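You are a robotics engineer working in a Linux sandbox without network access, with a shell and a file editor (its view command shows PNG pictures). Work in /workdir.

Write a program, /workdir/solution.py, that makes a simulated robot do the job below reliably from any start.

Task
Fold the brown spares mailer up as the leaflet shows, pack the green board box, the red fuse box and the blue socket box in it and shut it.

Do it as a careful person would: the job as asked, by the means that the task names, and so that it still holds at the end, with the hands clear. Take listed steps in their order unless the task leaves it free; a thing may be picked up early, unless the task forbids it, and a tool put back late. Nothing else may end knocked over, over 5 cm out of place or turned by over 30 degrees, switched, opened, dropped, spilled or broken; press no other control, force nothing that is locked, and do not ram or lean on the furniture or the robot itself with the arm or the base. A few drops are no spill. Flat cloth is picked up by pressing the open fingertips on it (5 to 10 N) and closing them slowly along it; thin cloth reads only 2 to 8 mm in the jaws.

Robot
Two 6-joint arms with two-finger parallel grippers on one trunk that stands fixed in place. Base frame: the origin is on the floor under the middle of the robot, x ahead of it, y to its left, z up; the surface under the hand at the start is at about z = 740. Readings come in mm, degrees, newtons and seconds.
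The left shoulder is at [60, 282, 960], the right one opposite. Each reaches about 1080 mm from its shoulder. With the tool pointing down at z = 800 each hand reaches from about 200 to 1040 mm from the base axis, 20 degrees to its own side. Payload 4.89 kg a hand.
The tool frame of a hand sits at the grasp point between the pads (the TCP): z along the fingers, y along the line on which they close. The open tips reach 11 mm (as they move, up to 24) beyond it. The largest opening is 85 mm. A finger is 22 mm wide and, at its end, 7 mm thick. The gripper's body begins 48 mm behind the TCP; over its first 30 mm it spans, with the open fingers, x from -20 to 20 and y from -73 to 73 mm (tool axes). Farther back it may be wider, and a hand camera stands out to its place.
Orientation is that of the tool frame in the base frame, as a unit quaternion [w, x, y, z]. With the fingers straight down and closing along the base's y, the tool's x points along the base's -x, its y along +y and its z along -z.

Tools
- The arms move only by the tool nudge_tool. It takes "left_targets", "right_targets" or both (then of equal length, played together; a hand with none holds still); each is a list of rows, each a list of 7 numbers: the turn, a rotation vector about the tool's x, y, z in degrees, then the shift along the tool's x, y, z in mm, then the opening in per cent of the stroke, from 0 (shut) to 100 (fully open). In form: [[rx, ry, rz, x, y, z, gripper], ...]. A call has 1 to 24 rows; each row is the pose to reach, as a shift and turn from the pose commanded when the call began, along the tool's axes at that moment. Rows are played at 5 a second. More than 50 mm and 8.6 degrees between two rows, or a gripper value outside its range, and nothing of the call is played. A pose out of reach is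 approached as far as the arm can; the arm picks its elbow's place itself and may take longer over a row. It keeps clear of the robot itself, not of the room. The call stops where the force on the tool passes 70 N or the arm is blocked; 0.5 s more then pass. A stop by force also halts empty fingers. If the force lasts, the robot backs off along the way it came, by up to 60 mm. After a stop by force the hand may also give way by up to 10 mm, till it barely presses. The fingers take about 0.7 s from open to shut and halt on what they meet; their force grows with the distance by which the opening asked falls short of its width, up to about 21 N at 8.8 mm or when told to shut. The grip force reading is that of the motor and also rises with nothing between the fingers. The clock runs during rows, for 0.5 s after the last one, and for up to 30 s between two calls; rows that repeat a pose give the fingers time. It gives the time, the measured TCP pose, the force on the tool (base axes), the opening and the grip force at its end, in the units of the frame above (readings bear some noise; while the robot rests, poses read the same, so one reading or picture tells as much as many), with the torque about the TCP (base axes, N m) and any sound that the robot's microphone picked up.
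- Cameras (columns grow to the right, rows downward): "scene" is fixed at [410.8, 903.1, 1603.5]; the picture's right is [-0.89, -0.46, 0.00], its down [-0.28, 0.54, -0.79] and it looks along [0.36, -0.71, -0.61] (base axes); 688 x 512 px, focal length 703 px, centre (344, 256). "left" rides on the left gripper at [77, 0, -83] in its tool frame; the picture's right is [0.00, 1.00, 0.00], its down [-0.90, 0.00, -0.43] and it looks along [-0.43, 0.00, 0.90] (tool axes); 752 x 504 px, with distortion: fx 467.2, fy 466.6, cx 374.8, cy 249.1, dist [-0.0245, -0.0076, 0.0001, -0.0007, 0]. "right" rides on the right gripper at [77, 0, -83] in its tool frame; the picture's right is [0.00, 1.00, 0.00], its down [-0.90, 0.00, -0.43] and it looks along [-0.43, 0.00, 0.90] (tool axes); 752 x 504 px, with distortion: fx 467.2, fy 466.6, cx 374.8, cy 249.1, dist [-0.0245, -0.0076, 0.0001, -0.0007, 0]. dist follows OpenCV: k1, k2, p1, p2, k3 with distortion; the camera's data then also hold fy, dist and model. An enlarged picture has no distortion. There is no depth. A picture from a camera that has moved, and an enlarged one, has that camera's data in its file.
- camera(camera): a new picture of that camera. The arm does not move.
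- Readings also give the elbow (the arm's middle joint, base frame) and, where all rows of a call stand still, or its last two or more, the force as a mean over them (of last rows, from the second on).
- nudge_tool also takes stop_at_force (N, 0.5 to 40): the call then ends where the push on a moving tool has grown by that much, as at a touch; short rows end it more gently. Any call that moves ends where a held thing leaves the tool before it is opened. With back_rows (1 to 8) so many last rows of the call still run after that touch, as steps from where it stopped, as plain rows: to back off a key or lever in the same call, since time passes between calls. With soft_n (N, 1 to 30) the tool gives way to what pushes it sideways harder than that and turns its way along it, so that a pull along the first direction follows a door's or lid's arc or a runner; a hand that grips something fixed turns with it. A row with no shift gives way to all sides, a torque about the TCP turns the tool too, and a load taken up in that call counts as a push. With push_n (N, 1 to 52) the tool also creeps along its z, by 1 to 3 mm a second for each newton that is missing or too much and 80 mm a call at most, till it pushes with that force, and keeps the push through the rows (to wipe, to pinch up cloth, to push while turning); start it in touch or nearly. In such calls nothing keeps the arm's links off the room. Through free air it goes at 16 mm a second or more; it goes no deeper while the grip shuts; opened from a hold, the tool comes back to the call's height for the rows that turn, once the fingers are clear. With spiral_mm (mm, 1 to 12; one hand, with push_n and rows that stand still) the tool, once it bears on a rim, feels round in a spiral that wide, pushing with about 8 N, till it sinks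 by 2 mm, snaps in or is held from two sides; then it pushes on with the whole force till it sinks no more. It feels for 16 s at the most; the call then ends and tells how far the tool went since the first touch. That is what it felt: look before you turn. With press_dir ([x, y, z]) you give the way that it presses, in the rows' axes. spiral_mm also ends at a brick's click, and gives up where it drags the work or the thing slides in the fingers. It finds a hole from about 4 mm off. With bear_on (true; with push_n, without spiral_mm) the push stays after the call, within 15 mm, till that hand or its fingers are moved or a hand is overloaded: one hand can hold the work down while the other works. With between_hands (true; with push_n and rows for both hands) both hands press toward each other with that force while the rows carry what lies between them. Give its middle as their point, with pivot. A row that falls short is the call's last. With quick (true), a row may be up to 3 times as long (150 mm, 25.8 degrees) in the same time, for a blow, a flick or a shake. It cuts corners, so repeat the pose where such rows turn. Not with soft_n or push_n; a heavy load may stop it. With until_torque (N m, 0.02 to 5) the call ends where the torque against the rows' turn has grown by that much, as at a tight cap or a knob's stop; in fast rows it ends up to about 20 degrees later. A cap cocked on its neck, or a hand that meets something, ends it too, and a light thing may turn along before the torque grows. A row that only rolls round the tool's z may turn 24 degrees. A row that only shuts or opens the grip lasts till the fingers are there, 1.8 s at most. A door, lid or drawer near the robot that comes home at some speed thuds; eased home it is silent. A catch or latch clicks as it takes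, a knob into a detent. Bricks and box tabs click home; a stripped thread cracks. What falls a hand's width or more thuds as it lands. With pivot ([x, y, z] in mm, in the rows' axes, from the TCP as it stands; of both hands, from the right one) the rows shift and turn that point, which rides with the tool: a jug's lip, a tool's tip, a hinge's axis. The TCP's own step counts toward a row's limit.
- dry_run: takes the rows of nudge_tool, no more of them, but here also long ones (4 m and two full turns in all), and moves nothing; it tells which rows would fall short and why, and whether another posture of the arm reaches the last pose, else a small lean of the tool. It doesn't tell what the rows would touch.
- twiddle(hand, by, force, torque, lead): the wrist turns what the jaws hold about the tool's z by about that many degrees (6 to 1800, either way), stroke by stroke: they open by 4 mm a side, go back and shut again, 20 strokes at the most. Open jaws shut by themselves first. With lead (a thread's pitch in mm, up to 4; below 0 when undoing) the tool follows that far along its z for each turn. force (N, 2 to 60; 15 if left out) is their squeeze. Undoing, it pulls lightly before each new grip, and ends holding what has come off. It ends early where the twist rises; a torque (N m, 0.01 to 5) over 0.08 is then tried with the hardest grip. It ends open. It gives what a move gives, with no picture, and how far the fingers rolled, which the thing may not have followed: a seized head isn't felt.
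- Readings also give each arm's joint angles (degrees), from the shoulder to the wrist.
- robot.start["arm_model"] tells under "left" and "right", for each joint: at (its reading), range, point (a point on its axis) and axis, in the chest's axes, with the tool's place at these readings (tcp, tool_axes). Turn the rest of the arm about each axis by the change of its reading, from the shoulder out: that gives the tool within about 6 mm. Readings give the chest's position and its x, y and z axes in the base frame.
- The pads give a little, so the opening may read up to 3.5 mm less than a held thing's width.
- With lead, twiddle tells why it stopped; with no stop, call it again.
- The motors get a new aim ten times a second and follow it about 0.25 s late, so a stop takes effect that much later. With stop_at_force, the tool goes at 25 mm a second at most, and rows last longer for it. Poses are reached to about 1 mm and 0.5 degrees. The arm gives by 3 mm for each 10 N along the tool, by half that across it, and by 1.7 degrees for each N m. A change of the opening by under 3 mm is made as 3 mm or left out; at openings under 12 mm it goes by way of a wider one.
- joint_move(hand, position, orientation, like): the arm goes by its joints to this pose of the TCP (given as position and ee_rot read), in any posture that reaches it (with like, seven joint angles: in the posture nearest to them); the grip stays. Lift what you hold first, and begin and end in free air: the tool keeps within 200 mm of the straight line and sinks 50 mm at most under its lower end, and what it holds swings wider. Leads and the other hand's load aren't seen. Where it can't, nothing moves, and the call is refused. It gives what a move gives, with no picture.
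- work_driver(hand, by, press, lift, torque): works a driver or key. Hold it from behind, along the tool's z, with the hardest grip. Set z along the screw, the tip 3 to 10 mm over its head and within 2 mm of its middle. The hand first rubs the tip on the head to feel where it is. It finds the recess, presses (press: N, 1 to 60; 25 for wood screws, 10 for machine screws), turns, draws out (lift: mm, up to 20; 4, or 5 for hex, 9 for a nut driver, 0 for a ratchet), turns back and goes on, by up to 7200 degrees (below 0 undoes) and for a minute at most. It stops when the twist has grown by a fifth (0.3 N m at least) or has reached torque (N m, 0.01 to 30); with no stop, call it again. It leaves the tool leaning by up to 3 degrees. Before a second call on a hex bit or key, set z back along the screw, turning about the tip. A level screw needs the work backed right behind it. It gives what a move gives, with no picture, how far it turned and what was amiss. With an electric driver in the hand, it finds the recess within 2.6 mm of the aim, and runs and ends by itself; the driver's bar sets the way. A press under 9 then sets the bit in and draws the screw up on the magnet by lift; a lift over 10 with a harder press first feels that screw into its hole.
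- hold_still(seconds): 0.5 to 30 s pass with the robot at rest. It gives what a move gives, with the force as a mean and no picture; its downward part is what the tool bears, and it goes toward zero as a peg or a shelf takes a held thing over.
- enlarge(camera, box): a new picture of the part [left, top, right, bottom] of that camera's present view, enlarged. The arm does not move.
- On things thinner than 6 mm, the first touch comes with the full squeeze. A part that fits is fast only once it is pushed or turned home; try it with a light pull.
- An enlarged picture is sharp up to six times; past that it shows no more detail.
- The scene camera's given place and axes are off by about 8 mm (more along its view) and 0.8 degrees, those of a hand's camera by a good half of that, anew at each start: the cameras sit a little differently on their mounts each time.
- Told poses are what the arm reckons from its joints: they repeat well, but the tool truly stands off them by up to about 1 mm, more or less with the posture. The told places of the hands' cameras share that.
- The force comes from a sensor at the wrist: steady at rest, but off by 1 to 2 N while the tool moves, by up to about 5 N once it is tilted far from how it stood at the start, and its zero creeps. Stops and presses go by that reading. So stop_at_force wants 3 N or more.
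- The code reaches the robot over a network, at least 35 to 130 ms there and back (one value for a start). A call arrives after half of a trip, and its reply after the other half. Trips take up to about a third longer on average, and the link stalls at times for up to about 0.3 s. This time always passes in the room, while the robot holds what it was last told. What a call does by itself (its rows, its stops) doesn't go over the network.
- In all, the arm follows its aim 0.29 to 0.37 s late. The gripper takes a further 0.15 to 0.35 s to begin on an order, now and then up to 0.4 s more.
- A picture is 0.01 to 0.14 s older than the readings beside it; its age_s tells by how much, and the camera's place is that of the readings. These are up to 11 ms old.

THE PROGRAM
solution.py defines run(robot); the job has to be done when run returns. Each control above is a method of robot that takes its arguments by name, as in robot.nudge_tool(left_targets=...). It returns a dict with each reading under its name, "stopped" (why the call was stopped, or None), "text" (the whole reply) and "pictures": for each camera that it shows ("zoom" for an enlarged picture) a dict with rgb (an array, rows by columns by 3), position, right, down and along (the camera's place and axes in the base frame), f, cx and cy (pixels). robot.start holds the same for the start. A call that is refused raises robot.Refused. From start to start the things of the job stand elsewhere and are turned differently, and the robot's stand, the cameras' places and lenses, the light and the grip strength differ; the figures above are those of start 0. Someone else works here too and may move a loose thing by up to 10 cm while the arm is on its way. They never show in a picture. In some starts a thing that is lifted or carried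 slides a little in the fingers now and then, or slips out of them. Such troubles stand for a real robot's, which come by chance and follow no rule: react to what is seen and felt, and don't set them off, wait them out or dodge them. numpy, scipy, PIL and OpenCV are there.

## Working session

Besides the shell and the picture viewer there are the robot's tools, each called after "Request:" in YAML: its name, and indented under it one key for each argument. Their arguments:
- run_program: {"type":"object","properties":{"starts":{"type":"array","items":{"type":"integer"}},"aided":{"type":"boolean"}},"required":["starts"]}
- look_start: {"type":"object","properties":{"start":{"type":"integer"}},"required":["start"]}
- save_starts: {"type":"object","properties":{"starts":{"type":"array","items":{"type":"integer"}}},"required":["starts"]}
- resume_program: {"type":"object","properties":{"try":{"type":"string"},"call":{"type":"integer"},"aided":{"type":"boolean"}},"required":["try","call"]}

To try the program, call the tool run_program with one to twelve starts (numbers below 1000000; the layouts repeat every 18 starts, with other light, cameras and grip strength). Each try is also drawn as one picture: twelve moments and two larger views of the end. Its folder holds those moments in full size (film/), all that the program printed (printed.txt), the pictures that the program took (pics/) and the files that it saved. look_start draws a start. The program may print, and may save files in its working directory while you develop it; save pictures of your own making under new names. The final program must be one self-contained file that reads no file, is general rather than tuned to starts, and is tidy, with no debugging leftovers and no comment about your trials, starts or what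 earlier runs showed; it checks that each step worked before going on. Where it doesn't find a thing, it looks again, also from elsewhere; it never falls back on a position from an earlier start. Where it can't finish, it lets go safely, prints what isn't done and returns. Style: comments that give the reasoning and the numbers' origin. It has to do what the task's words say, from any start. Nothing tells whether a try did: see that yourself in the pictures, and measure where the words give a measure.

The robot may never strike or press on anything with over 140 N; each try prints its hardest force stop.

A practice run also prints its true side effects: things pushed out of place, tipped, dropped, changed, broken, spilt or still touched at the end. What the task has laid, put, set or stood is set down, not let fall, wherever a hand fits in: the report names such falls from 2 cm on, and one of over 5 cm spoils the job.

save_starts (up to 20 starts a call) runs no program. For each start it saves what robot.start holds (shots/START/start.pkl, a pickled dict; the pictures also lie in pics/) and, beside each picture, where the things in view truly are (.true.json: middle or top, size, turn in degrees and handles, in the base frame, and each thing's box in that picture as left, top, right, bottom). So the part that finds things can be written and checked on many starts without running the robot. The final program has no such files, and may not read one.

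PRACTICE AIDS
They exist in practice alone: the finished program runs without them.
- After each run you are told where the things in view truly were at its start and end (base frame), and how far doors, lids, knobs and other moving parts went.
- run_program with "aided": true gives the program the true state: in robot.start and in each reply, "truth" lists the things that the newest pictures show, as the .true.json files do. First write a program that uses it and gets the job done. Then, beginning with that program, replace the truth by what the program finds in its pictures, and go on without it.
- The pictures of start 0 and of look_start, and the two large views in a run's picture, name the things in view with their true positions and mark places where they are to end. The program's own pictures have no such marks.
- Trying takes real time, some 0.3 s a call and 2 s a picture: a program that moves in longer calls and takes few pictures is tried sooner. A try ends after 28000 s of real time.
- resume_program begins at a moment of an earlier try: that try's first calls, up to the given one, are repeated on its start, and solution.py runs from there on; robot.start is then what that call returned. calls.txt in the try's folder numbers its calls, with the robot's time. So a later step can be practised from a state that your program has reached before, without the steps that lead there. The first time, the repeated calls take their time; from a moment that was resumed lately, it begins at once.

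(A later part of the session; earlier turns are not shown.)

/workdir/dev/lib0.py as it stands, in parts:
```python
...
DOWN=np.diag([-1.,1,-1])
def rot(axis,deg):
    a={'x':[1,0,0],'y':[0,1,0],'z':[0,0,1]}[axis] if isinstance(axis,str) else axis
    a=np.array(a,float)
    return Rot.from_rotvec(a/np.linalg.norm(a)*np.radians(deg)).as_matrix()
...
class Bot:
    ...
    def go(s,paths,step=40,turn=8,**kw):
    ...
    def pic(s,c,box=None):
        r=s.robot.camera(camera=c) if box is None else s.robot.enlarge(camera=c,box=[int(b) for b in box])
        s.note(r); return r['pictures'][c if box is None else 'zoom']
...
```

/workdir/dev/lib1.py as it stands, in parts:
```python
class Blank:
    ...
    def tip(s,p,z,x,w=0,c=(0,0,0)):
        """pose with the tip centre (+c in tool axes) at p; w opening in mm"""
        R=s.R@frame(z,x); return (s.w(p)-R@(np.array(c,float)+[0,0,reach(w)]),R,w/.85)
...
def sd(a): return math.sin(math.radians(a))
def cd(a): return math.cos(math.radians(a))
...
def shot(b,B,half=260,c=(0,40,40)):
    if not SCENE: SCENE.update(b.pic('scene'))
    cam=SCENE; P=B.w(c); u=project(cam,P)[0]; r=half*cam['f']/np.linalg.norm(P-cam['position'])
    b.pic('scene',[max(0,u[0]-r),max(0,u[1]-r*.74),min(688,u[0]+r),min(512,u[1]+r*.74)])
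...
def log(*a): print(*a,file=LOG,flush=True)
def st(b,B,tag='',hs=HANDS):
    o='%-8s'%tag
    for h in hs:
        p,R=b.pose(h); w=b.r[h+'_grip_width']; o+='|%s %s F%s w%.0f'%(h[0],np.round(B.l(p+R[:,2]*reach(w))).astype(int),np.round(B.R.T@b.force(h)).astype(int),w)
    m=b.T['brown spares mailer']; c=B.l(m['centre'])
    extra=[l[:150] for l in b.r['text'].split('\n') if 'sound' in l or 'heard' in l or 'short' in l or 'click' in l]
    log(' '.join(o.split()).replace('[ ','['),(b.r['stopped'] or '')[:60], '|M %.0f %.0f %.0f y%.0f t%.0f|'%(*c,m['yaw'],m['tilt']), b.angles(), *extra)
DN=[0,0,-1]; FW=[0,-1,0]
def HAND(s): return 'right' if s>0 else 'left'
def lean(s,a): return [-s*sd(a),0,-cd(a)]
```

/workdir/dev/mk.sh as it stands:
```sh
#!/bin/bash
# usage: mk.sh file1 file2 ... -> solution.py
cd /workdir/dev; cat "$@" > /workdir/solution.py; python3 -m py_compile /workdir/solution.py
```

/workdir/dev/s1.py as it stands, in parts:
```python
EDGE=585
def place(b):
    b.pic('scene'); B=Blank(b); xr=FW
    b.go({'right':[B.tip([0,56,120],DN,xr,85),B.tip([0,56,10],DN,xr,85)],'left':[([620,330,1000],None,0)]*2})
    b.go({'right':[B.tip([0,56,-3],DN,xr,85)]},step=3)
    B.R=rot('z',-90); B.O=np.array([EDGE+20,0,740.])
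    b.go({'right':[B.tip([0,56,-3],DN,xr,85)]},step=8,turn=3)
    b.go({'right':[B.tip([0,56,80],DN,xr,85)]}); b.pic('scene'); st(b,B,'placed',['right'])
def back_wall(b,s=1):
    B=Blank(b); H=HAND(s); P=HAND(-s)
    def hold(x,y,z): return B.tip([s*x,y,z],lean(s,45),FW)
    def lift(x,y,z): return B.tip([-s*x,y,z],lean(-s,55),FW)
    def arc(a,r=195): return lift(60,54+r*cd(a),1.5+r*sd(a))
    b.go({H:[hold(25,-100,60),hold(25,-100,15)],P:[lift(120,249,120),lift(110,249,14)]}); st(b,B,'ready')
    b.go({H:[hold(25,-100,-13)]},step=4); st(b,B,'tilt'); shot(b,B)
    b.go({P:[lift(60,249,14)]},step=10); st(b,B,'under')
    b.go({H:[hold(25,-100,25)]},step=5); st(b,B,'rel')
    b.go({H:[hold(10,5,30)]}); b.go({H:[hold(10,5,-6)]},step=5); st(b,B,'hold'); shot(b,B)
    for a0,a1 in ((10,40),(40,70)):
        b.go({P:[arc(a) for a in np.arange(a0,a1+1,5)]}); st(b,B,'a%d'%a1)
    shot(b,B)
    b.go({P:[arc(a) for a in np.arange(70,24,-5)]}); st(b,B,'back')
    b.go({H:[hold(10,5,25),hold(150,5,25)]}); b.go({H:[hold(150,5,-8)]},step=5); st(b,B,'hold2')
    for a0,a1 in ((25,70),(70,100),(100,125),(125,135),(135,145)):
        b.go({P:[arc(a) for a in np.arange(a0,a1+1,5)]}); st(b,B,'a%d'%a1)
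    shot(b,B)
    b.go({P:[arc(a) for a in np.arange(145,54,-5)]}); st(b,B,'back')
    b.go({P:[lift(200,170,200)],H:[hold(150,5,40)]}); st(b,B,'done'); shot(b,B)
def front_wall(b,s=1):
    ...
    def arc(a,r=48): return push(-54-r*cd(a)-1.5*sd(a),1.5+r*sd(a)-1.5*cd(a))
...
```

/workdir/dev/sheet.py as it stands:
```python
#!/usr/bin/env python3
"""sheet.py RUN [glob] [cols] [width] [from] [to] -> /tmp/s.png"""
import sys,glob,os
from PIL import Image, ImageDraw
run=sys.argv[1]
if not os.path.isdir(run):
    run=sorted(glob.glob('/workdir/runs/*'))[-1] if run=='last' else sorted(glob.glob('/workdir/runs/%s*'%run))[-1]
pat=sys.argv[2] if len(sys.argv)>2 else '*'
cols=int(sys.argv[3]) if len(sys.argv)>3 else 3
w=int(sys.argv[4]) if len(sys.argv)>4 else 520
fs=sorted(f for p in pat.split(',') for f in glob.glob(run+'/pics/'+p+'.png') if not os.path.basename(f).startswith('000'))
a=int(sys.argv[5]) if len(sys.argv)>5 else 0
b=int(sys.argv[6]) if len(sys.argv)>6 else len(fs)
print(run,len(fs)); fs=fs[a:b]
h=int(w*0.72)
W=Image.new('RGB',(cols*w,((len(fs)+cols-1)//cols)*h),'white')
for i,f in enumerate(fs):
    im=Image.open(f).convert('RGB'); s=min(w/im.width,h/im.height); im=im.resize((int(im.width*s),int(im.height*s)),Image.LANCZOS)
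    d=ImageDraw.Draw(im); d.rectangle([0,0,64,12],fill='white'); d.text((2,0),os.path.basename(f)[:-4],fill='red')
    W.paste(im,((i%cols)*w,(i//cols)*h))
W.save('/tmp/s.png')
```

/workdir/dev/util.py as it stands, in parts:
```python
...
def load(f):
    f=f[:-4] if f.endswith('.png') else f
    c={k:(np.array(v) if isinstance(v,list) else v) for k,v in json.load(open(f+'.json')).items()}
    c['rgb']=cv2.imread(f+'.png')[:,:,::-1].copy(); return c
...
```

View /tmp/s.png

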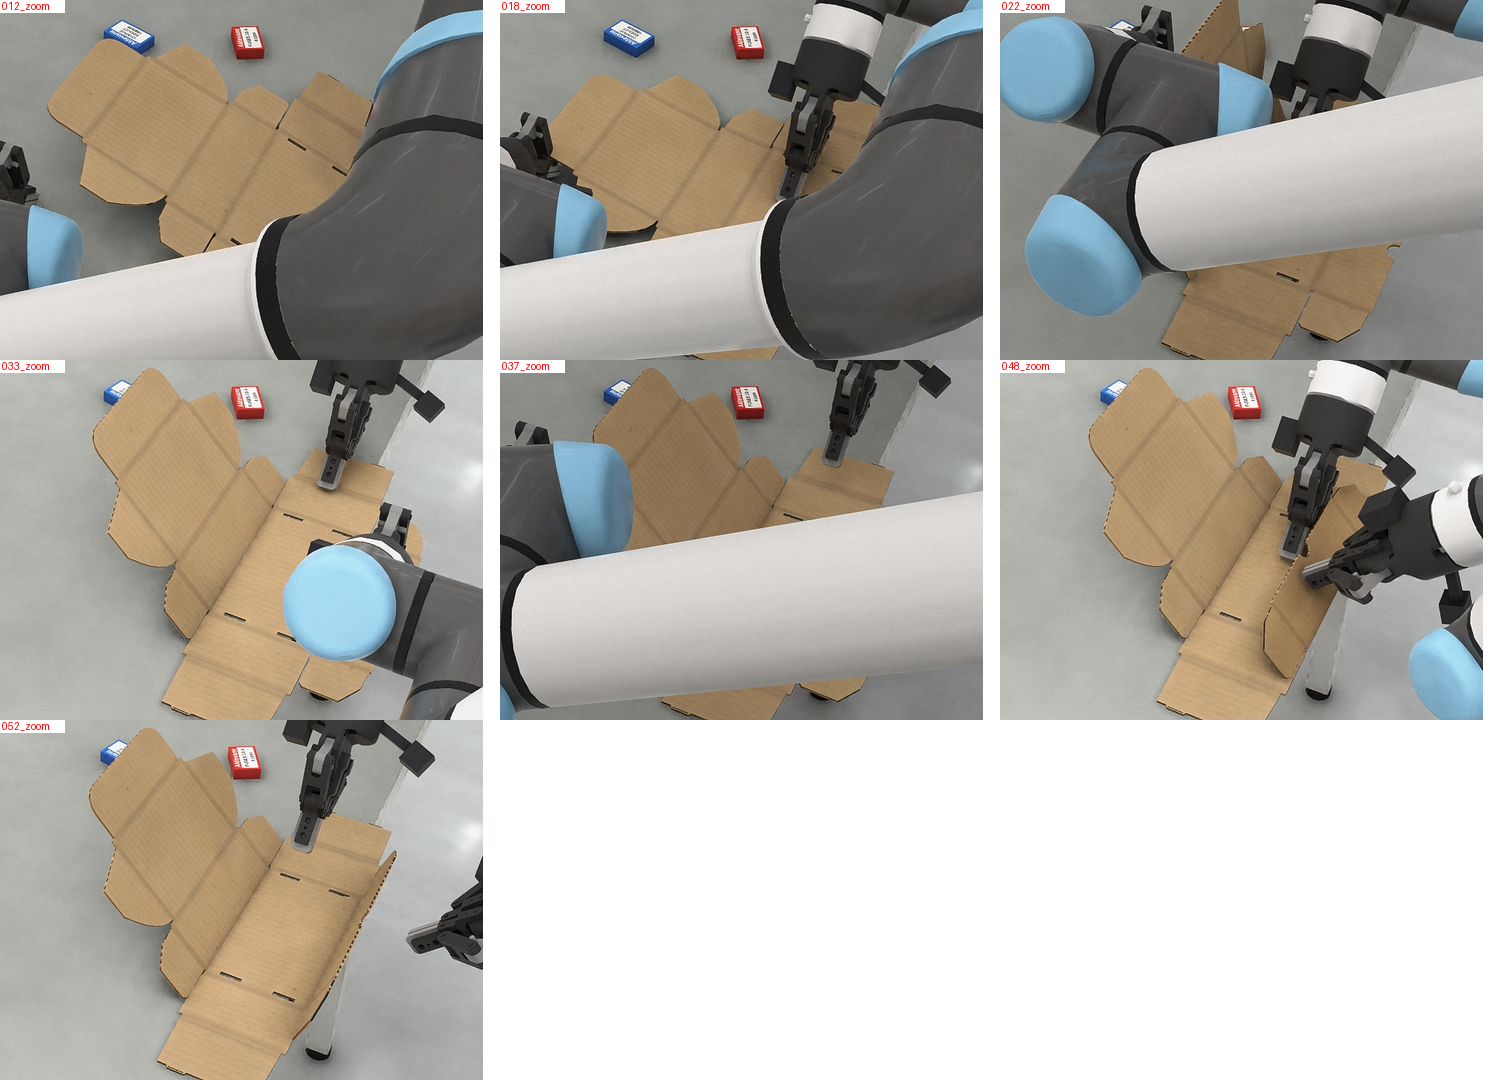

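```bash
cd /workdir; python3 - <<'E'
s=open('dev/s1.py').read()
s=s.replace("def arc(a,r=195): return lift(60,54+r*cd(a),1.5+r*sd(a))","def arc(a,r=190): return lift(np.interp(a,[20,70],[60,40]),54+r*cd(a),1.5+r*sd(a))")
s=s.replace("""    b.go({'right':[B.tip([0,56,80],DN,xr,85)]}); b.pic""","""    b.go({'right':[B.tip([0,56,80],DN,xr,85)]}); b.pic""")
s=s.replace("np.array([EDGE+20,0,740.])","np.array([EDGE+10,0,740.])")
s=s.replace("; shot(b,B)\n    b.go({P:[lift(60","\n    b.go({P:[lift(60").replace("st(b,B,'hold'); shot(b,B)","st(b,B,'hold')").replace("    shot(b,B)\n    b.go({P:[arc(a) for a in np.arange(70,24","    b.go({P:[arc(a) for a in np.arange(70,24")
s=s.replace("lift(200,170,200)","lift(200,170,200)")
s+='''
def pinch_pose(B,s,y=-54,z=25,w=0,up=0):
    zz=np.array(lean(s,30))
    return B.tip(np.array([s*25,y,z])-zz*up,zz,[s,0,0],w)
def pinch(b,s):
    B=Blank(b); H=HAND(s)
    b.go({H:[pinch_pose(B,s,-62,w=50,up=90),pinch_pose(B,s,-62,w=50)]},turn=12 if 0 else 8)
    b.go({H:[pinch_pose(B,s,-54,w=0)]*5},step=5); st(b,B,'pinch',[H])
def unpinch(b,B,s):
    H=HAND(s)
    b.go({H:[pinch_pose(B,s,-54,w=50)]*3+[pinch_pose(B,s,-62,w=50),pinch_pose(B,s,-62,w=50,up=100)]})
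def ear(b,B,s,e,wall,top=150):
    """s side, e=-1 front, +1 back"""
    P=HAND(s)
    def at(th,r=33,hgt=25,off=0,wl=wall):
        n=np.array([sd(th),-cd(th)]); q=r*np.array([cd(th),sd(th)])+n*(1.5+off+11*abs(n[1])+5*abs(n[0]))
        y=54+hgt*cd(wl)-q[1]*sd(wl); z=1.5+hgt*sd(wl)+q[1]*cd(wl)
        return np.array([s*(90+q[0]),e*y,z])
    def T(p): return B.tip(p,lean(s,45),FW)
    p0=at(0,off=10,hgt=30)
    b.go({P:[T(p0+[s*60,0,60]),T(p0+[s*30,0,10]),T(p0)]})
    for a0,a1 in ((0,60),(60,100),(100,130),(130,top)):
        b.go({P:[T(at(a,hgt=np.interp(a,[0,100],[30,20]))) for a in np.arange(a0,a1+1,10)]},step=10); st(b,B,'e%d'%a1)
    b.go({P:[T(at(a,hgt=20)) for a in np.arange(top,49,-15)]+[T(at(60,r=50)+[s*50,0,30])]},step=12); st(b,B,'back')
def ears(b,s):
    pinch(b,-s); B=Blank(b)
    ear(b,B,s,1,68); ear(b,B,s,-1,90); shot(b,B,180,(0,0,40))
    return B
'''
open('dev/s1.py','w').write(s)
E
cat > dev/m.py <<'E'
def run(robot):
    b=Bot(robot); place(b); back_wall(b); front_wall(b)
    B=Blank(b); b.go({'right':[B.tip([200,0,120],lean(1,45),FW)],'left':[B.tip([-60,-80,150],DN,FW)]}); b.pic('scene'); log('MARK')
    B=ears(b,1); unpinch(b,B,-1); st(b,B,'free'); shot(b,B,180,(0,0,40))
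E
dev/mk.sh lib0.py lib1.py s1.py m.py
cat > dev/l.sh <<'E'
#!/bin/bash
cd /workdir; R=$(ls -dt runs/* | head -1); tail -n +${1:-1} $R/log.txt; python3 dev/sheet.py $R "${2:-*zoom}" ${3:-3} ${4:-500} $5 $6
E
chmod +x dev/l.sh
```

```text
(no output)
```

Request:
run_program:
  starts: [0]
  aided: true

```text
start 0: the program ran to its end; ended at 107 s after 57 calls; force stops 0; side effects: none; picture: runs/013_start0/film.png
truly, at the start (base frame, mm): brown spares mailer middle [733.0, 28.0, 741.0], turned -97.0 degrees; green board box middle [936.0, 244.0, 748.0], turned 158.0 degrees; brown spares mailer inside top [737.0, 27.0, 743.0], turned -97.0 degrees; red fuse box middle [762.0, -258.0, 748.0], turned -60.0 degrees; blue socket box middle [898.0, -198.0, 748.0], turned -15.0 degrees; brown spares mailer right inner wall middle [709.0, -162.0, 741.0], turned to 0.0 degrees (shut 90.0, open 0.0); brown spares mailer left inner wall middle [758.0, 217.0, 741.0], turned to 0.0 degrees (shut 90.0, open 0.0); brown spares mailer left front ear middle [665.0, 151.0, 741.0], turned to -0.0 degrees (shut 90.0, open 0.0); brown spares mailer right wall top middle [713.0, -129.0, 741.0], turned to 0.0 degrees (shut 90.0, open 0.0); brown spares mailer right front ear middle [637.0, -75.0, 741.0], turned to -0.0 degrees (shut 90.0, open 0.0); brown spares mailer left wall top middle [753.0, 184.0, 741.0], turned to 0.0 degrees (shut 90.0, open 0.0); brown spares mailer right outer wall middle [718.0, -96.0, 741.0], turned to -0.0 degrees (shut 90.0, open 0.0); brown spares mailer left outer wall middle [749.0, 151.0, 741.0], turned to -0.0 degrees (shut 90.0, open 0.0); brown spares mailer right back ear middle [801.0, -96.0, 741.0], turned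 to 0.0 degrees (shut 90.0, open 0.0); brown spares mailer left back ear middle [830.0, 130.0, 741.0], turned to 0.0 degrees (shut 90.0, open 0.0); brown spares mailer front wall middle [650.0, 38.0, 741.0], turned to 0.0 degrees (shut 90.0, open 0.0)
truly, at the end (base frame, mm): brown spares mailer middle [610.0, 6.0, 741.0], turned -91.0 degrees; green board box middle [936.0, 244.0, 748.0], turned 158.0 degrees; brown spares mailer inside top [614.0, 6.0, 743.0], turned -91.0 degrees; red fuse box middle [762.0, -258.0, 748.0], turned -60.0 degrees; blue socket box middle [898.0, -198.0, 748.0], turned -15.0 degrees; brown spares mailer right inner wall middle [605.0, -185.0, 742.0], turned to 0.8 degrees (shut 90.0, open 0.0); brown spares mailer right wall top middle [606.0, -152.0, 742.0], turned to -0.3 degrees (shut 90.0, open 0.0); brown spares mailer right outer wall middle [607.0, -118.0, 742.0], turned to 0.0 degrees (shut 90.0, open 0.0); brown spares mailer left front ear middle [548.0, 121.0, 769.0], turned to 0.0 degrees (shut 90.0, open 0.0); brown spares mailer right front ear middle [565.0, -89.0, 777.0], turned to 75.0 degrees (shut 90.0, open 0.0); brown spares mailer right back ear middle [654.0, -92.0, 778.0], turned to 71.5 degrees (shut 90.0, open 0.0); brown spares mailer front wall middle [545.0, 7.0, 770.0], turned to 69.1 degrees (shut 90.0, open 0.0); brown spares mailer left outer wall middle [612.0, 130.0, 742.0], turned to 0.0 degrees (shut 90.0, open 0.0); brown spares mailer right lid wing middle [712.0, -101.0, 844.0], turned to 0.0 degrees (shut 90.0, open 0.0); brown spares mailer left wall top middle [613.0, 164.0, 742.0], turned to -0.0 degrees (shut 90.0, open 0.0); brown spares mailer left back ear middle [680.0, 118.0, 767.0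], turned to -1.2 degrees (shut 90.0, open 0.0)
truly, parts that move: brown spares mailer right inner wall turns from 90 (shut) to 0 (open) degrees: 0 at the start, 0 to 0.8 on the way, 0.8 at the end; brown spares mailer left inner wall turns from 90 (shut) to 0 (open) degrees: 0 at the start, 0 to 0 on the way, 0 at the end; brown spares mailer left front ear turns from 90 (shut) to 0 (open) degrees: -0 at the start, -0 to -0 on the way, 0 at the end; brown spares mailer right wall top turns from 90 (shut) to 0 (open) degrees: 0 at the start, -0.5 to 2.7 on the way, -0.3 at the end; brown spares mailer right front ear turns from 90 (shut) to 0 (open) degrees: -0 at the start, -0 to 146.3 on the way, 75 at the end; brown spares mailer left wall top turns from 90 (shut) to 0 (open) degrees: 0 at the start, 0 to 0 on the way, -0 at the end; brown spares mailer right outer wall turns from 90 (shut) to 0 (open) degrees: -0 at the start, -0 to 2.7 on the way, 0 at the end; brown spares mailer left outer wall turns from 90 (shut) to 0 (open) degrees: -0 at the start, -0 to 0.1 on the way, 0 at the end
```

```bash
cd /workdir; dev/l.sh 11
```

```text
a70 |l [-40 119 180] F[-2 0 2] w0|r [150 5 6] F[1 -6 39] w0  |M 2 -4 14 y-91 t6| bw=67 lid=8 rbe=-2 riw=1 row=2 rwt=3 tf=2
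a100 |l [-40 22 188] F[-1 -1 2] w0|r [150 5 6] F[2 -6 39] w0  |M 1 -4 6 y-91 t3| bw=98 lid=8 rbe=-2 riw=1 row=3 tf=2
a125 |l [-40 -55 157] F[-1 -1 3] w0|r [150 5 6] F[1 -6 38] w0  |M 1 -4 2 y-91 t0| bw=123 lid=7 rbe=-2 riw=1 tf=2
a135 |l [-40 -80 135] F[-1 -1 3] w0|r [150 5 6] F[1 -6 39] w0  |M 1 -4 2 y-91 t0| fw=-1 lid=7 rbe=-1 riw=1 tf=2
a145 |l [-40 -101 110] F[-1 0 4] w0|r [150 5 6] F[1 -6 39] w0  |M 1 -4 2 y-91 t0| fw=-1 lid=15 rbe=-3 riw=1 tf=2
back |l [-46 163 157] F[-1 -2 2] w0|r [150 5 6] F[1 -6 39] w0  |M 1 -4 2 y-91 t0| bw=70 lbe=-1 lid=1 rbe=-1 riw=1 tf=2
done |l [-199 170 200] F[0 -1 2] w0|r [150 5 40] F[2 2 0] w0  |M 1 -4 2 y-91 t0| bw=70 fw=-1 lid=1 rbe=-1 riw=1 tf=2
hold |l [-25 -148 -20] F[-1 2 0] w0|r [20 6 6] F[1 -2 33] w0  |M 0 0 1 y-91 t0| bw=70 fw=-1 lbe=-1 lid=1 rbe=-1 riw=1
under |l [-25 -114 -19] F[-1 1 0] w0|r [20 6 6] F[1 -2 33] w0  |M 0 0 1 y-91 t0| bw=70 fw=-1 lbe=-1 lid=1 rbe=-1 riw=1
a60 |l [-25 -89 34] F[-1 -1 -4] w0|r [20 6 6] F[1 -1 33] w0  |M 0 0 1 y-91 t0| bw=70 fw=58 lid=1 rbe=-1 riw=1
a100 |l [-25 -57 43] F[0 -3 -1] w0|r [20 6 6] F[1 -1 34] w0  |M -0 1 1 y-91 t0| bw=70 fw=97 lid=1 rbe=-1 riw=1
a130 |l [-25 -33 34] F[-1 -1 3] w0|r [20 6 6] F[1 -1 33] w0  |M -0 1 1 y-91 t0| bw=70 fw=126 lbe=-1 lid=1 rbe=-1
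a140 |l [-25 -28 30] F[-3 -6 7] w0|r [20 6 6] F[1 0 33] w0  |M -0 1 1 y-91 t0| bw=70 fw=133 lbe=-1 lid=1 rbe=-1
back |l [-25 -128 72] F[-1 1 0] w0|r [20 6 6] F[2 0 33] w0  |M -0 1 1 y-91 t0| bw=70 fw=69 lbe=-1 lid=1 rbe=-1 riw=1
done |l [-24 -128 71] F[-1 1 0] w0|r [20 5 100] F[2 3 0] w0  |M -0 1 1 y-91 t0| bw=70 fw=69 lid=1 rbe=-1 tf=2
MARK
pinch |l [-25 -54 25] F[0 -1 2] w3  |M 0 0 2 y-91 t0| bw=68 fw=89 lbe=-1 rbe=-1 riw=1
e60 |l [-25 -55 24] F[0 -3 1] w3|r [116 42 32] F[2 5 -1] w0  |M 0 -1 3 y-92 t1| bw=83 fw=91 lbe=-1 rbe=48 riw=1
e100 |l [-25 -54 24] F[-2 -3 1] w3|r [93 31 33] F[4 4 0] w0  |M -1 -0 2 y-91 t0| bw=83 fw=90 rbe=92 riw=1
e130 |l [-25 -54 25] F[-1 -1 1] w3|r [78 30 33] F[3 3 0] w0  |M -1 1 2 y-90 t0| bw=74 fw=89 rbe=122 riw=1
e150 |l [-25 -54 25] F[0 -1 2] w3|r [68 36 31] F[3 2 0] w0  |M -1 1 2 y-90 t0| bw=67 fw=89 rbe=140 riw=1
back |l [-25 -54 25] F[0 -1 1] w3|r [175 28 69] F[2 3 0] w0  |M 0 0 2 y-91 t0| bw=64 fw=89 rbe=72 riw=1
e60 |l [-25 -54 24] F[0 0 1] w3|r [116 -32 26] F[3 2 0] w0  |M -2 1 2 y-90 t0| bw=64 fw=90 lbe=-1 rbe=72 rfe=53 riw=1
e100 |l [-25 -54 24] F[-1 -1 2] w3|r [93 -20 22] F[4 2 0] w0  |M -1 1 2 y-90 t0| bw=64 fw=90 rbe=72 rfe=92 riw=1
e130 |l [-25 -54 25] F[-2 -2 2] w3|r [79 -21 22] F[4 3 0] w0  |M -1 -0 2 y-91 t0| bw=64 fw=89 rbe=72 rfe=124 riw=1
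e150 |l [-25 -54 25] F[-1 -2 2] w3|r [68 -26 22] F[3 3 0] w0  |M -1 -0 2 y-91 t0| bw=64 fw=89 lbe=-1 rbe=72 rfe=146 riw=1
back |l [-25 -54 25] F[0 -1 1] w3|r [175 -16 57] F[2 3 0] w0  |M 0 0 2 y-91 t0| bw=64 fw=89 lbe=-1 rbe=72 rfe=75 riw=1
free |l [-75 -62 110] F[0 -1 1] w50|r [175 -16 57] F[2 2 0] w0  |M -0 3 1 y-91 t0| fw=69 lbe=-1 rbe=72 rfe=75 riw=1
runs/013_start0 6
```

View /tmp/s.png

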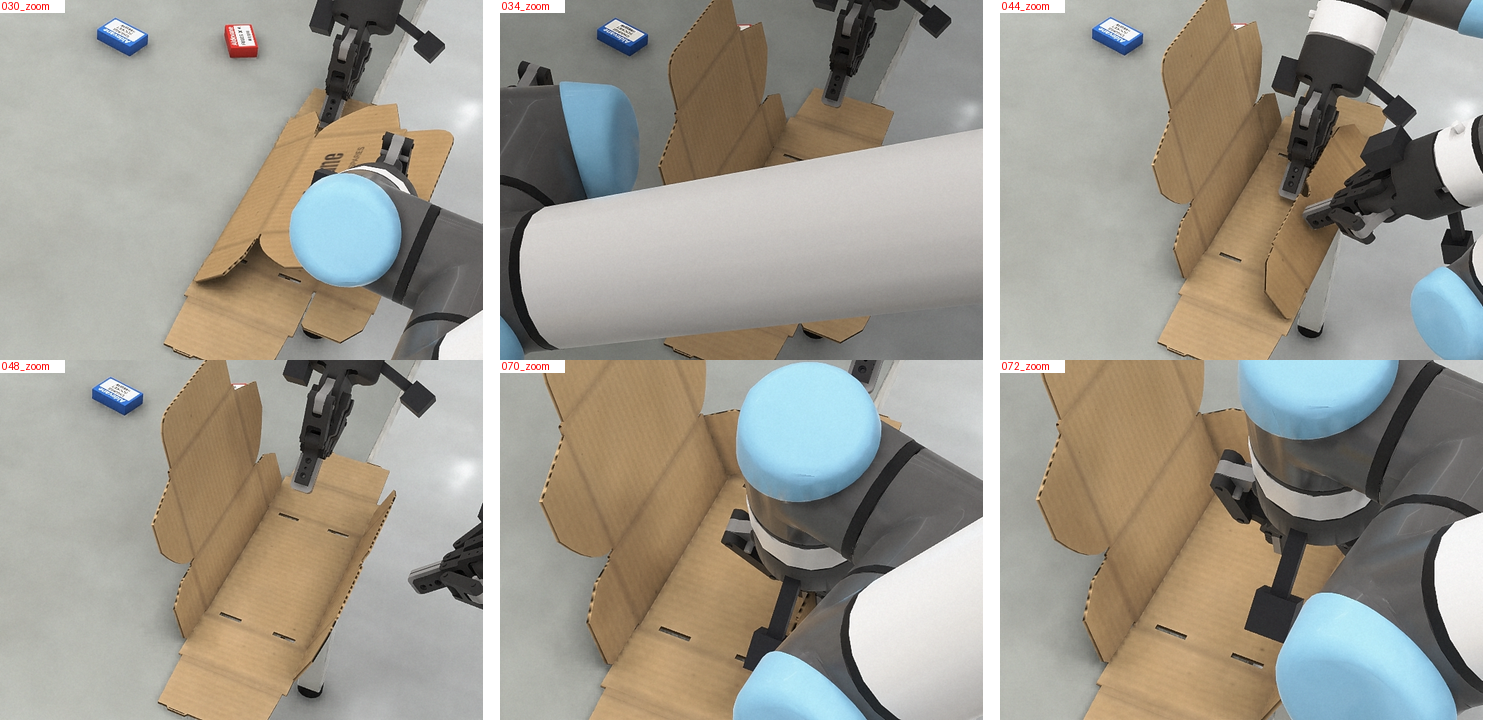

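```bash
cd /workdir; tail -3 runs/013_start0/calls.txt | cut -c1-200; python3 - <<'E'
import json
for s in range(18):
    c=json.load(open(f'shots/{s}/pics/000_scene.json')); print(s,[round(x) for x in c['position']],end='; ')
E
cat >> dev/s1.py <<'E'
def side(b,B,s):
    P=HAND(s); H=HAND(-s)
    def T(x,y,z,ln=45,w=0):
        """(x,z): inner tip edge of the inner finger"""
        zz=np.array(lean(s,ln)); out=np.array([s*cd(ln),0,-sd(ln)])
        return B.tip(np.array([s*x,y,z])+out*w/2,zz,FW,w)
    b.go({P:[T(260,-42,60),T(240,-42,-10),T(205,-42,-10)]},step=20); st(b,B,'under')
    def up(a,r=105): return T(93+r*cd(a)+6*sd(a),np.interp(a,[20,80],[-42,0]),1.5+r*sd(a)-10*cd(a))
    for a0,a1 in ((10,40),(40,70),(70,90)):
        b.go({P:[up(a) for a in np.arange(a0,a1+1,10)]},step=15); st(b,B,'u%d'%a1)
    b.pic(H)
    for q in [(85,0,105,30,20),(70,0,95,15,40),(60,0,80,5,40),(58,0,66,0,42),(60,0,50,0,40),(62,0,35,0,36),(68,0,25,0,28)]:
        b.go({P:[T(*q)]},step=6); st(b,B,'r%d'%q[2])
    b.pic(H)
    for q in [(74,0,15,0,21),(79,0,10,0,16),(83,0,10,0,12),(89.6,0,10,0,0)]:
        b.go({P:[T(*q)]*3},step=6); st(b,B,'c%d'%q[4])
    b.pic(H)
    b.go({P:[T(77,0,10,0,25)]*3}); st(b,B,'open')
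    b.go({P:[T(70,0,100,0,40)]}); st(b,B,'up')
    b.pic(H)
E
cat > dev/m.py <<'E'
def run(robot):
    b=Bot(robot); b.pic('scene'); B=Blank(b)
    b.go({'left':[B.tip([-200,0,150],lean(-1,45),FW)],'right':[B.tip([150,-60,150],lean(1,30),FW)]}); b.pic('scene')
    B=ears(b,-1); b.go({'left':[B.tip([-260,-42,60],lean(-1,45),FW)]}); b.pic('right'); log('MARK'); side(b,B,-1)
E
dev/mk.sh lib0.py lib1.py s1.py m.py
```

```text
55 104.4 s enlarge
56 106.7 s nudge_tool
57 106.8 s enlarge
0 [411, 903, 1604]; 1 [690, 655, 1567]; 2 [885, 646, 1574]; 3 [509, -430, 1657]; 4 [580, -1084, 1529]; 5 [674, 606, 1602]; 6 [-18, -567, 2156]; 7 [674, 758, 1520]; 8 [494, 539, 1570]; 9 [618, 710, 1415]; 10 [467, 584, 1868]; 11 [476, -693, 1388]; 12 [266, 1272, 1903]; 13 [1053, 838, 1347]; 14 [554, -406, 1558]; 15 [510, 783, 1375]; 16 [396, 710, 1885]; 17 [573, -406, 1603]; 
```

Request:
resume_program:
  try: "013_start0"
  call: 57
  aided: true

```text
start 0: the program ran to its end; ended at 169 s after 42 calls; force stops 0; side effects: wj mailer front is still touched; picture: runs/014_start0/film.png
truly, at the start (base frame, mm): brown spares mailer middle [733.0, 28.0, 741.0], turned -97.0 degrees; green board box middle [936.0, 244.0, 748.0], turned 158.0 degrees; brown spares mailer inside top [737.0, 27.0, 743.0], turned -97.0 degrees; red fuse box middle [762.0, -258.0, 748.0], turned -60.0 degrees; blue socket box middle [898.0, -198.0, 748.0], turned -15.0 degrees; brown spares mailer right inner wall middle [709.0, -162.0, 741.0], turned to 0.0 degrees (shut 90.0, open 0.0); brown spares mailer left inner wall middle [758.0, 217.0, 741.0], turned to 0.0 degrees (shut 90.0, open 0.0); brown spares mailer left front ear middle [665.0, 151.0, 741.0], turned to -0.0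 degrees (shut 90.0, open 0.0); brown spares mailer right wall top middle [713.0, -129.0, 741.0], turned to 0.0 degrees (shut 90.0, open 0.0); brown spares mailer right front ear middle [637.0, -75.0, 741.0], turned to -0.0 degrees (shut 90.0, open 0.0); brown spares mailer left wall top middle [753.0, 184.0, 741.0], turned to 0.0 degrees (shut 90.0, open 0.0); brown spares mailer right outer wall middle [718.0, -96.0, 741.0], turned to -0.0 degrees (shut 90.0, open 0.0); brown spares mailer left outer wall middle [749.0, 151.0, 741.0], turned to -0.0 degrees (shut 90.0, open 0.0); brown spares mailer right back ear middle [801.0, -96.0, 741.0], turned to 0.0 degrees (shut 90.0, open 0.0); brown spares mailer left back ear middle [830.0, 130.0, 741.0], turned to 0.0 degrees (shut 90.0, open 0.0); brown spares mailer front wall middle [650.0, 38.0, 741.0], turned to 0.0 degrees (shut 90.0, open 0.0)
truly, at the end (base frame, mm): brown spares mailer middle [611.0, 4.0, 742.0], turned -91.0 degrees; green board box middle [936.0, 244.0, 748.0], turned 158.0 degrees; brown spares mailer inside top [615.0, 4.0, 743.0], turned -91.0 degrees; blue socket box middle [898.0, -198.0, 748.0], turned -15.0 degrees; brown spares mailer front wall middle [556.0, 5.0, 772.0], turned to 89.6 degrees (shut 90.0, open 0.0); brown spares mailer right front ear middle [578.0, -91.0, 771.0], turned to 74.9 degrees (shut 90.0, open 0.0); brown spares mailer left front ear middle [581.0, 100.0, 771.0], turned to 75.4 degrees (shut 90.0, open 0.0); brown spares mailer left back ear middle [660.0, 101.0, 778.0], turned to 70.8 degrees (shut 90.0, open 0.0); brown spares mailer left lid wing middle [721.0, 106.0, 842.0], turned to 0.0 degrees (shut 90.0, open 0.0); brown spares mailer right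 outer wall middle [608.0, -120.0, 742.0], turned to 0.1 degrees (shut 90.0, open 0.0); brown spares mailer right back ear middle [657.0, -94.0, 778.0], turned to 71.3 degrees (shut 90.0, open 0.0); brown spares mailer left outer wall middle [613.0, 128.0, 742.0], turned to 0.4 degrees (shut 90.0, open 0.0); brown spares mailer back wall middle [679.0, 3.0, 769.0], turned to 61.8 degrees (shut 90.0, open 0.0); brown spares mailer left wall top middle [614.0, 162.0, 742.0], turned to 0.0 degrees (shut 90.0, open 0.0); brown spares mailer right wall top middle [608.0, -154.0, 742.0], turned to -0.3 degrees (shut 90.0, open 0.0); brown spares mailer lid middle [718.0, 2.0, 841.0], turned to -0.2 degrees (shut 90.0, open 0.0)
truly, parts that move: brown spares mailer right inner wall turns from 90 (shut) to 0 (open) degrees: 0 at the start, 0 to 0.8 on the way, 0.7 at the end; brown spares mailer left inner wall turns from 90 (shut) to 0 (open) degrees: 0 at the start, 0 to 0 on the way, 0 at the end; brown spares mailer left front ear turns from 90 (shut) to 0 (open) degrees: -0 at the start, -0 to 147.1 on the way, 75.4 at the end; brown spares mailer right wall top turns from 90 (shut) to 0 (open) degrees: 0 at the start, -0.5 to 2.7 on the way, -0.3 at the end; brown spares mailer right front ear turns from 90 (shut) to 0 (open) degrees: -0 at the start, -0 to 146.3 on the way, 74.9 at the end; brown spares mailer left wall top turns from 90 (shut) to 0 (open) degrees: 0 at the start, 0 to 0 on the way, 0 at the end; brown spares mailer right outer wall turns from 90 (shut) to 0 (open) degrees: -0 at the start, -0 to 2.7 on the way, 0.1 at the end; brown spares mailer left outer wall turns from 90 (shut) to 0 (open) degrees: -0 at the start, -0 to 0.5 on the way, 0.4 at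 the end
```

```bash
cd /workdir; dev/l.sh 11 '*right' 3 500
```

```text
back |l [-175 -17 57] F[-1 -1 2] w0|r [24 -55 25] F[1 2 1] w3  |M 0 0 2 y-91 t0| bw=64 fw=90 lbe=71 lfe=75 rbe=71 rfe=75
MARK
under |l [-215 -39 4] F[-28 -3 38] w0|r [28 -55 26] F[12 1 2] w3  |M 4 0 2 y-91 t1| bw=64 fw=90 lbe=71 lfe=75 rbe=71 rfe=75
u40 |l [-177 -28 62] F[-1 -2 2] w0|r [24 -55 25] F[1 2 1] w3  |M 1 0 2 y-91 t0| bw=63 fw=90 lbe=71 lfe=75 rbe=71 rfe=75
u70 |l [-135 -7 97] F[-1 -2 1] w0|r [24 -55 25] F[2 2 0] w3  |M 1 0 2 y-91 t0| bw=63 fw=90 lbe=71 lfe=75 rbe=71 rfe=75
u90 |l [-99 0 107] F[-1 -2 2] w0|r [24 -55 25] F[1 2 1] w3  |M 1 0 2 y-91 t0| bw=63 fw=90 lbe=71 lfe=75 rbe=71 rfe=75
r105 |l [-94 0 100] F[0 -1 1] w20|r [24 -55 25] F[1 2 1] w3  |M 1 0 2 y-91 t0| bw=63 fw=90 lbe=71 lfe=75 rbe=71 rfe=75
r95 |l [-89 0 90] F[0 -1 0] w40|r [24 -55 25] F[1 2 0] w3  |M 1 0 2 y-91 t0| bw=63 fw=90 lbe=71 lfe=75 rbe=71 rfe=75
r80 |l [-80 -1 78] F[0 0 0] w40|r [24 -55 25] F[1 2 1] w3  |M 1 0 2 y-91 t0| bw=63 fw=90 lbe=71 lfe=75 rbe=71 rfe=75
r66 |l [-79 0 66] F[0 1 -1] w43|r [24 -55 25] F[1 2 0] w3  |M 1 0 2 y-91 t0| bw=63 fw=90 lbe=71 lfe=75 rbe=71 rfe=75
r50 |l [-80 0 50] F[0 1 0] w40|r [24 -55 25] F[1 2 1] w3  |M 1 0 2 y-91 t0| bw=63 fw=90 lbe=71 lfe=75 rbe=71 rfe=75
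r35 |l [-81 2 43] F[-3 4 14] w39|r [25 -55 24] F[2 1 -1] w3  |M 2 -1 3 y-92 t1| bw=63 fw=92 lbe=71 lfe=80 rbe=71 rfe=75
r25 |l [-81 -1 25] F[0 0 0] w28|r [24 -55 25] F[1 2 0] w3  |M 1 0 2 y-91 t0| bw=62 fw=90 lbe=71 lfe=84 rbe=71 rfe=75
c21 |l [-84 -1 15] F[0 1 0] w21|r [24 -55 25] F[1 2 0] w3  |M 1 0 2 y-91 t0| bw=62 fw=90 lbe=71 lfe=85 rbe=71 rfe=75
c16 |l [-86 -1 10] F[0 1 0] w16|r [25 -55 25] F[1 2 0] w3  |M 1 0 2 y-91 t0| bw=62 fw=90 lbe=71 lfe=85 rbe=71 rfe=75
c12 |l [-89 -1 10] F[1 1 0] w12|r [24 -55 25] F[1 1 0] w3  |M 1 0 2 y-91 t0| bw=62 fw=90 lbe=71 lfe=84 rbe=71 rfe=75
c0 |l [-89 -1 10] F[1 1 0] w3|r [24 -55 25] F[1 2 0] w3  |M 1 0 2 y-91 t0| bw=62 fw=90 lbe=71 lfe=90 rbe=71 rfe=75
open |l [-89 0 10] F[1 1 0] w25|r [25 -55 25] F[2 2 0] w3  |M 1 0 2 y-91 t0| bw=62 fw=90 lbe=71 lfe=76 rbe=71 rfe=75
up |l [-90 -1 100] F[1 0 -1] w40|r [24 -55 25] F[1 2 0] w3  |M 1 0 2 y-91 t0| bw=62 fw=90 lbe=71 lfe=75 rbe=71 rfe=75
runs/014_start0 5
```

View /tmp/s.png

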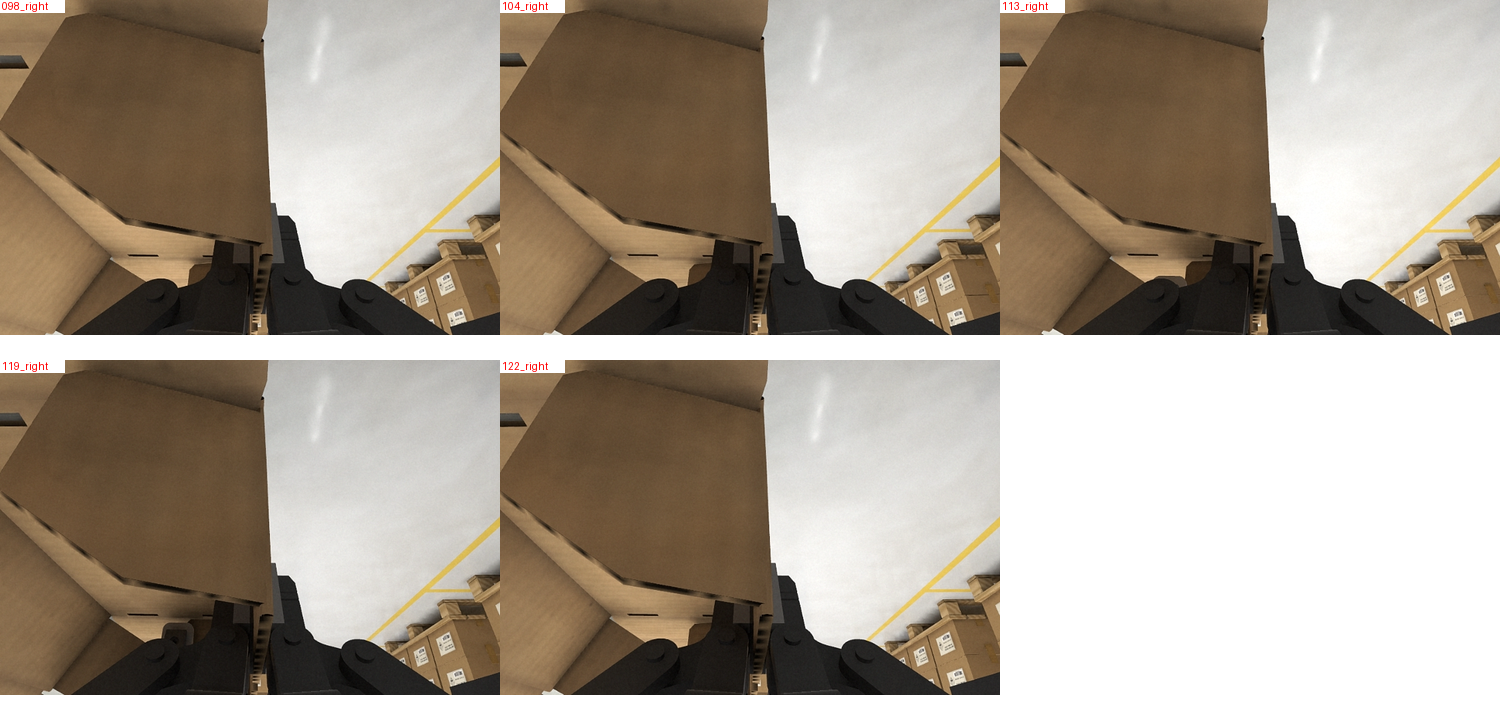

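```bash
cd /workdir; grep -n camera runs/014_start0/calls.txt | head; head -2 runs/014_start0/calls.txt; python3 - <<'E'
s=open('dev/s1.py').read()
s=s.replace("""    b.go({P:[T(260,-42,60),T(240,-42,-10),T(205,-42,-10)]},step=20); st(b,B,'under')""","""    B.R=rot('z',-90); B.O[0]=EDGE+16
    b.go({H:[pinch_pose(B,-s)]},step=5); st(b,B,'shift')
    b.go({P:[T(260,-45,60),T(240,-45,-10),T(205,-45,-10)]},step=20); st(b,B,'under')""")
s=s.replace("[-42,0]","[-45,0]").replace("    b.pic(H)\n","")
open('dev/s1.py','w').write(s)
E
cat > dev/m.py <<'E'
def run(robot):
    b=Bot(robot); b.grip['right']=0; b.pic('scene'); B=Blank(b); log(b.live)
    side(b,B,-1); unpinch(b,B,1); b.go({'left':[([450,350,1050],DOWN)]}); shot(b,B,180,(0,0,40)); st(b,B,'end')
E
dev/mk.sh lib0.py lib1.py s1.py m.py
```

```text
1:1 0.1 s camera
6:6 10.6 s camera
23:23 44.6 s camera
40:40 74.9 s camera
58:58 106.8 s camera
60:60 110.0 s camera
75:75 140.4 s camera
78:78 141.9 s camera
83:83 150.4 s camera
91:91 159.9 s camera
1 0.1 s camera
2 3.2 s nudge_tool
```

Request:
resume_program:
  try: "014_start0"
  call: 74
  aided: true

```text
start 0: the program ran to its end; ended at 189 s after 23 calls; force stops 0; side effects: none; picture: runs/015_start0/film.png
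truly, at the start (base frame, mm): brown spares mailer middle [733.0, 28.0, 741.0], turned -97.0 degrees; green board box middle [936.0, 244.0, 748.0], turned 158.0 degrees; brown spares mailer inside top [737.0, 27.0, 743.0], turned -97.0 degrees; red fuse box middle [762.0, -258.0, 748.0], turned -60.0 degrees; blue socket box middle [898.0, -198.0, 748.0], turned -15.0 degrees; brown spares mailer right inner wall middle [709.0, -162.0, 741.0], turned to 0.0 degrees (shut 90.0, open 0.0); brown spares mailer left inner wall middle [758.0, 217.0, 741.0], turned to 0.0 degrees (shut 90.0, open 0.0); brown spares mailer left front ear middle [665.0, 151.0, 741.0], turned to -0.0 degrees (shut 90.0, open 0.0); brown spares mailer right wall top middle [713.0, -129.0, 741.0], turned to 0.0 degrees (shut 90.0, open 0.0); brown spares mailer right front ear middle [637.0, -75.0, 741.0], turned to -0.0 degrees (shut 90.0, open 0.0); brown spares mailer left wall top middle [753.0, 184.0, 741.0], turned to 0.0 degrees (shut 90.0, open 0.0); brown spares mailer right outer wall middle [718.0, -96.0, 741.0], turned to -0.0 degrees (shut 90.0, open 0.0); brown spares mailer left outer wall middle [749.0, 151.0, 741.0], turned to -0.0 degrees (shut 90.0, open 0.0); brown spares mailer right back ear middle [801.0, -96.0, 741.0], turned to 0.0 degrees (shut 90.0, open 0.0); brown spares mailer left back ear middle [830.0, 130.0, 741.0], turned to 0.0 degrees (shut 90.0, open 0.0); brown spares mailer front wall middle [650.0, 38.0, 741.0], turned to 0.0 degrees (shut 90.0, open 0.0)
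truly, at the end (base frame, mm): brown spares mailer middle [603.0, -4.0, 741.0], turned -89.0 degrees; green board box middle [936.0, 244.0, 748.0], turned 158.0 degrees; brown spares mailer inside top [607.0, -3.0, 743.0], turned -89.0 degrees; red fuse box middle [762.0, -258.0, 748.0], turned -60.0 degrees; blue socket box middle [898.0, -198.0, 748.0], turned -15.0 degrees; brown spares mailer right front ear middle [561.0, -100.0, 777.0], turned to 74.9 degrees (shut 90.0, open 0.0); brown spares mailer front wall middle [538.0, -4.0, 770.0], turned to 69.2 degrees (shut 90.0, open 0.0); brown spares mailer right back ear middle [651.0, -101.0, 778.0], turned to 71.3 degrees (shut 90.0, open 0.0); brown spares mailer right outer wall middle [605.0, -128.0, 742.0], turned to 0.3 degrees (shut 90.0, open 0.0); brown spares mailer right wall top middle [605.0, -161.0, 742.0], turned to -0.3 degrees (shut 90.0, open 0.0); brown spares mailer right lid wing middle [709.0, -107.0, 843.0], turned to 0.0 degrees (shut 90.0, open 0.0); brown spares mailer back wall middle [671.0, -3.0, 769.0], turned to 63.5 degrees (shut 90.0, open 0.0); brown spares mailer right inner wall middle [605.0, -195.0, 742.0], turned to 0.7 degrees (shut 90.0, open 0.0); brown spares mailer lid middle [708.0, -2.0, 843.0], turned to 0.0 degrees (shut 90.0, open 0.0); brown spares mailer left front ear middle [559.0, 92.0, 777.0], turned to 75.4 degrees (shut 90.0, open 0.0); brown spares mailer tuck flap middle [743.0, -2.0, 914.0], turned to 1.3 degrees (shut 90.0, open 0.0)
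truly, parts that move: brown spares mailer right inner wall turns from 90 (shut) to 0 (open) degrees: 0 at the start, 0 to 0.8 on the way, 0.7 at the end; brown spares mailer left inner wall turns from 90 (shut) to 0 (open) degrees: 0 at the start, 0 to 103 on the way, 63.3 at the end; brown spares mailer left front ear turns from 90 (shut) to 0 (open) degrees: -0 at the start, -0 to 147.1 on the way, 75.4 at the end; brown spares mailer right wall top turns from 90 (shut) to 0 (open) degrees: 0 at the start, -0.3 to 0 on the way, -0.3 at the end; brown spares mailer right front ear turns from 90 (shut) to 0 (open) degrees: -0 at the start, -0 to 75 on the way, 74.9 at the end; brown spares mailer left wall top turns from 90 (shut) to 0 (open) degrees: 0 at the start, 0 to 16.6 on the way, 5.8 at the end; brown spares mailer right outer wall turns from 90 (shut) to 0 (open) degrees: -0 at the start, -0 to 0.4 on the way, 0.3 at the end; brown spares mailer left outer wall turns from 90 (shut) to 0 (open) degrees: -0 at the start, -0 to 77.2 on the way, 45.9 at the end
```

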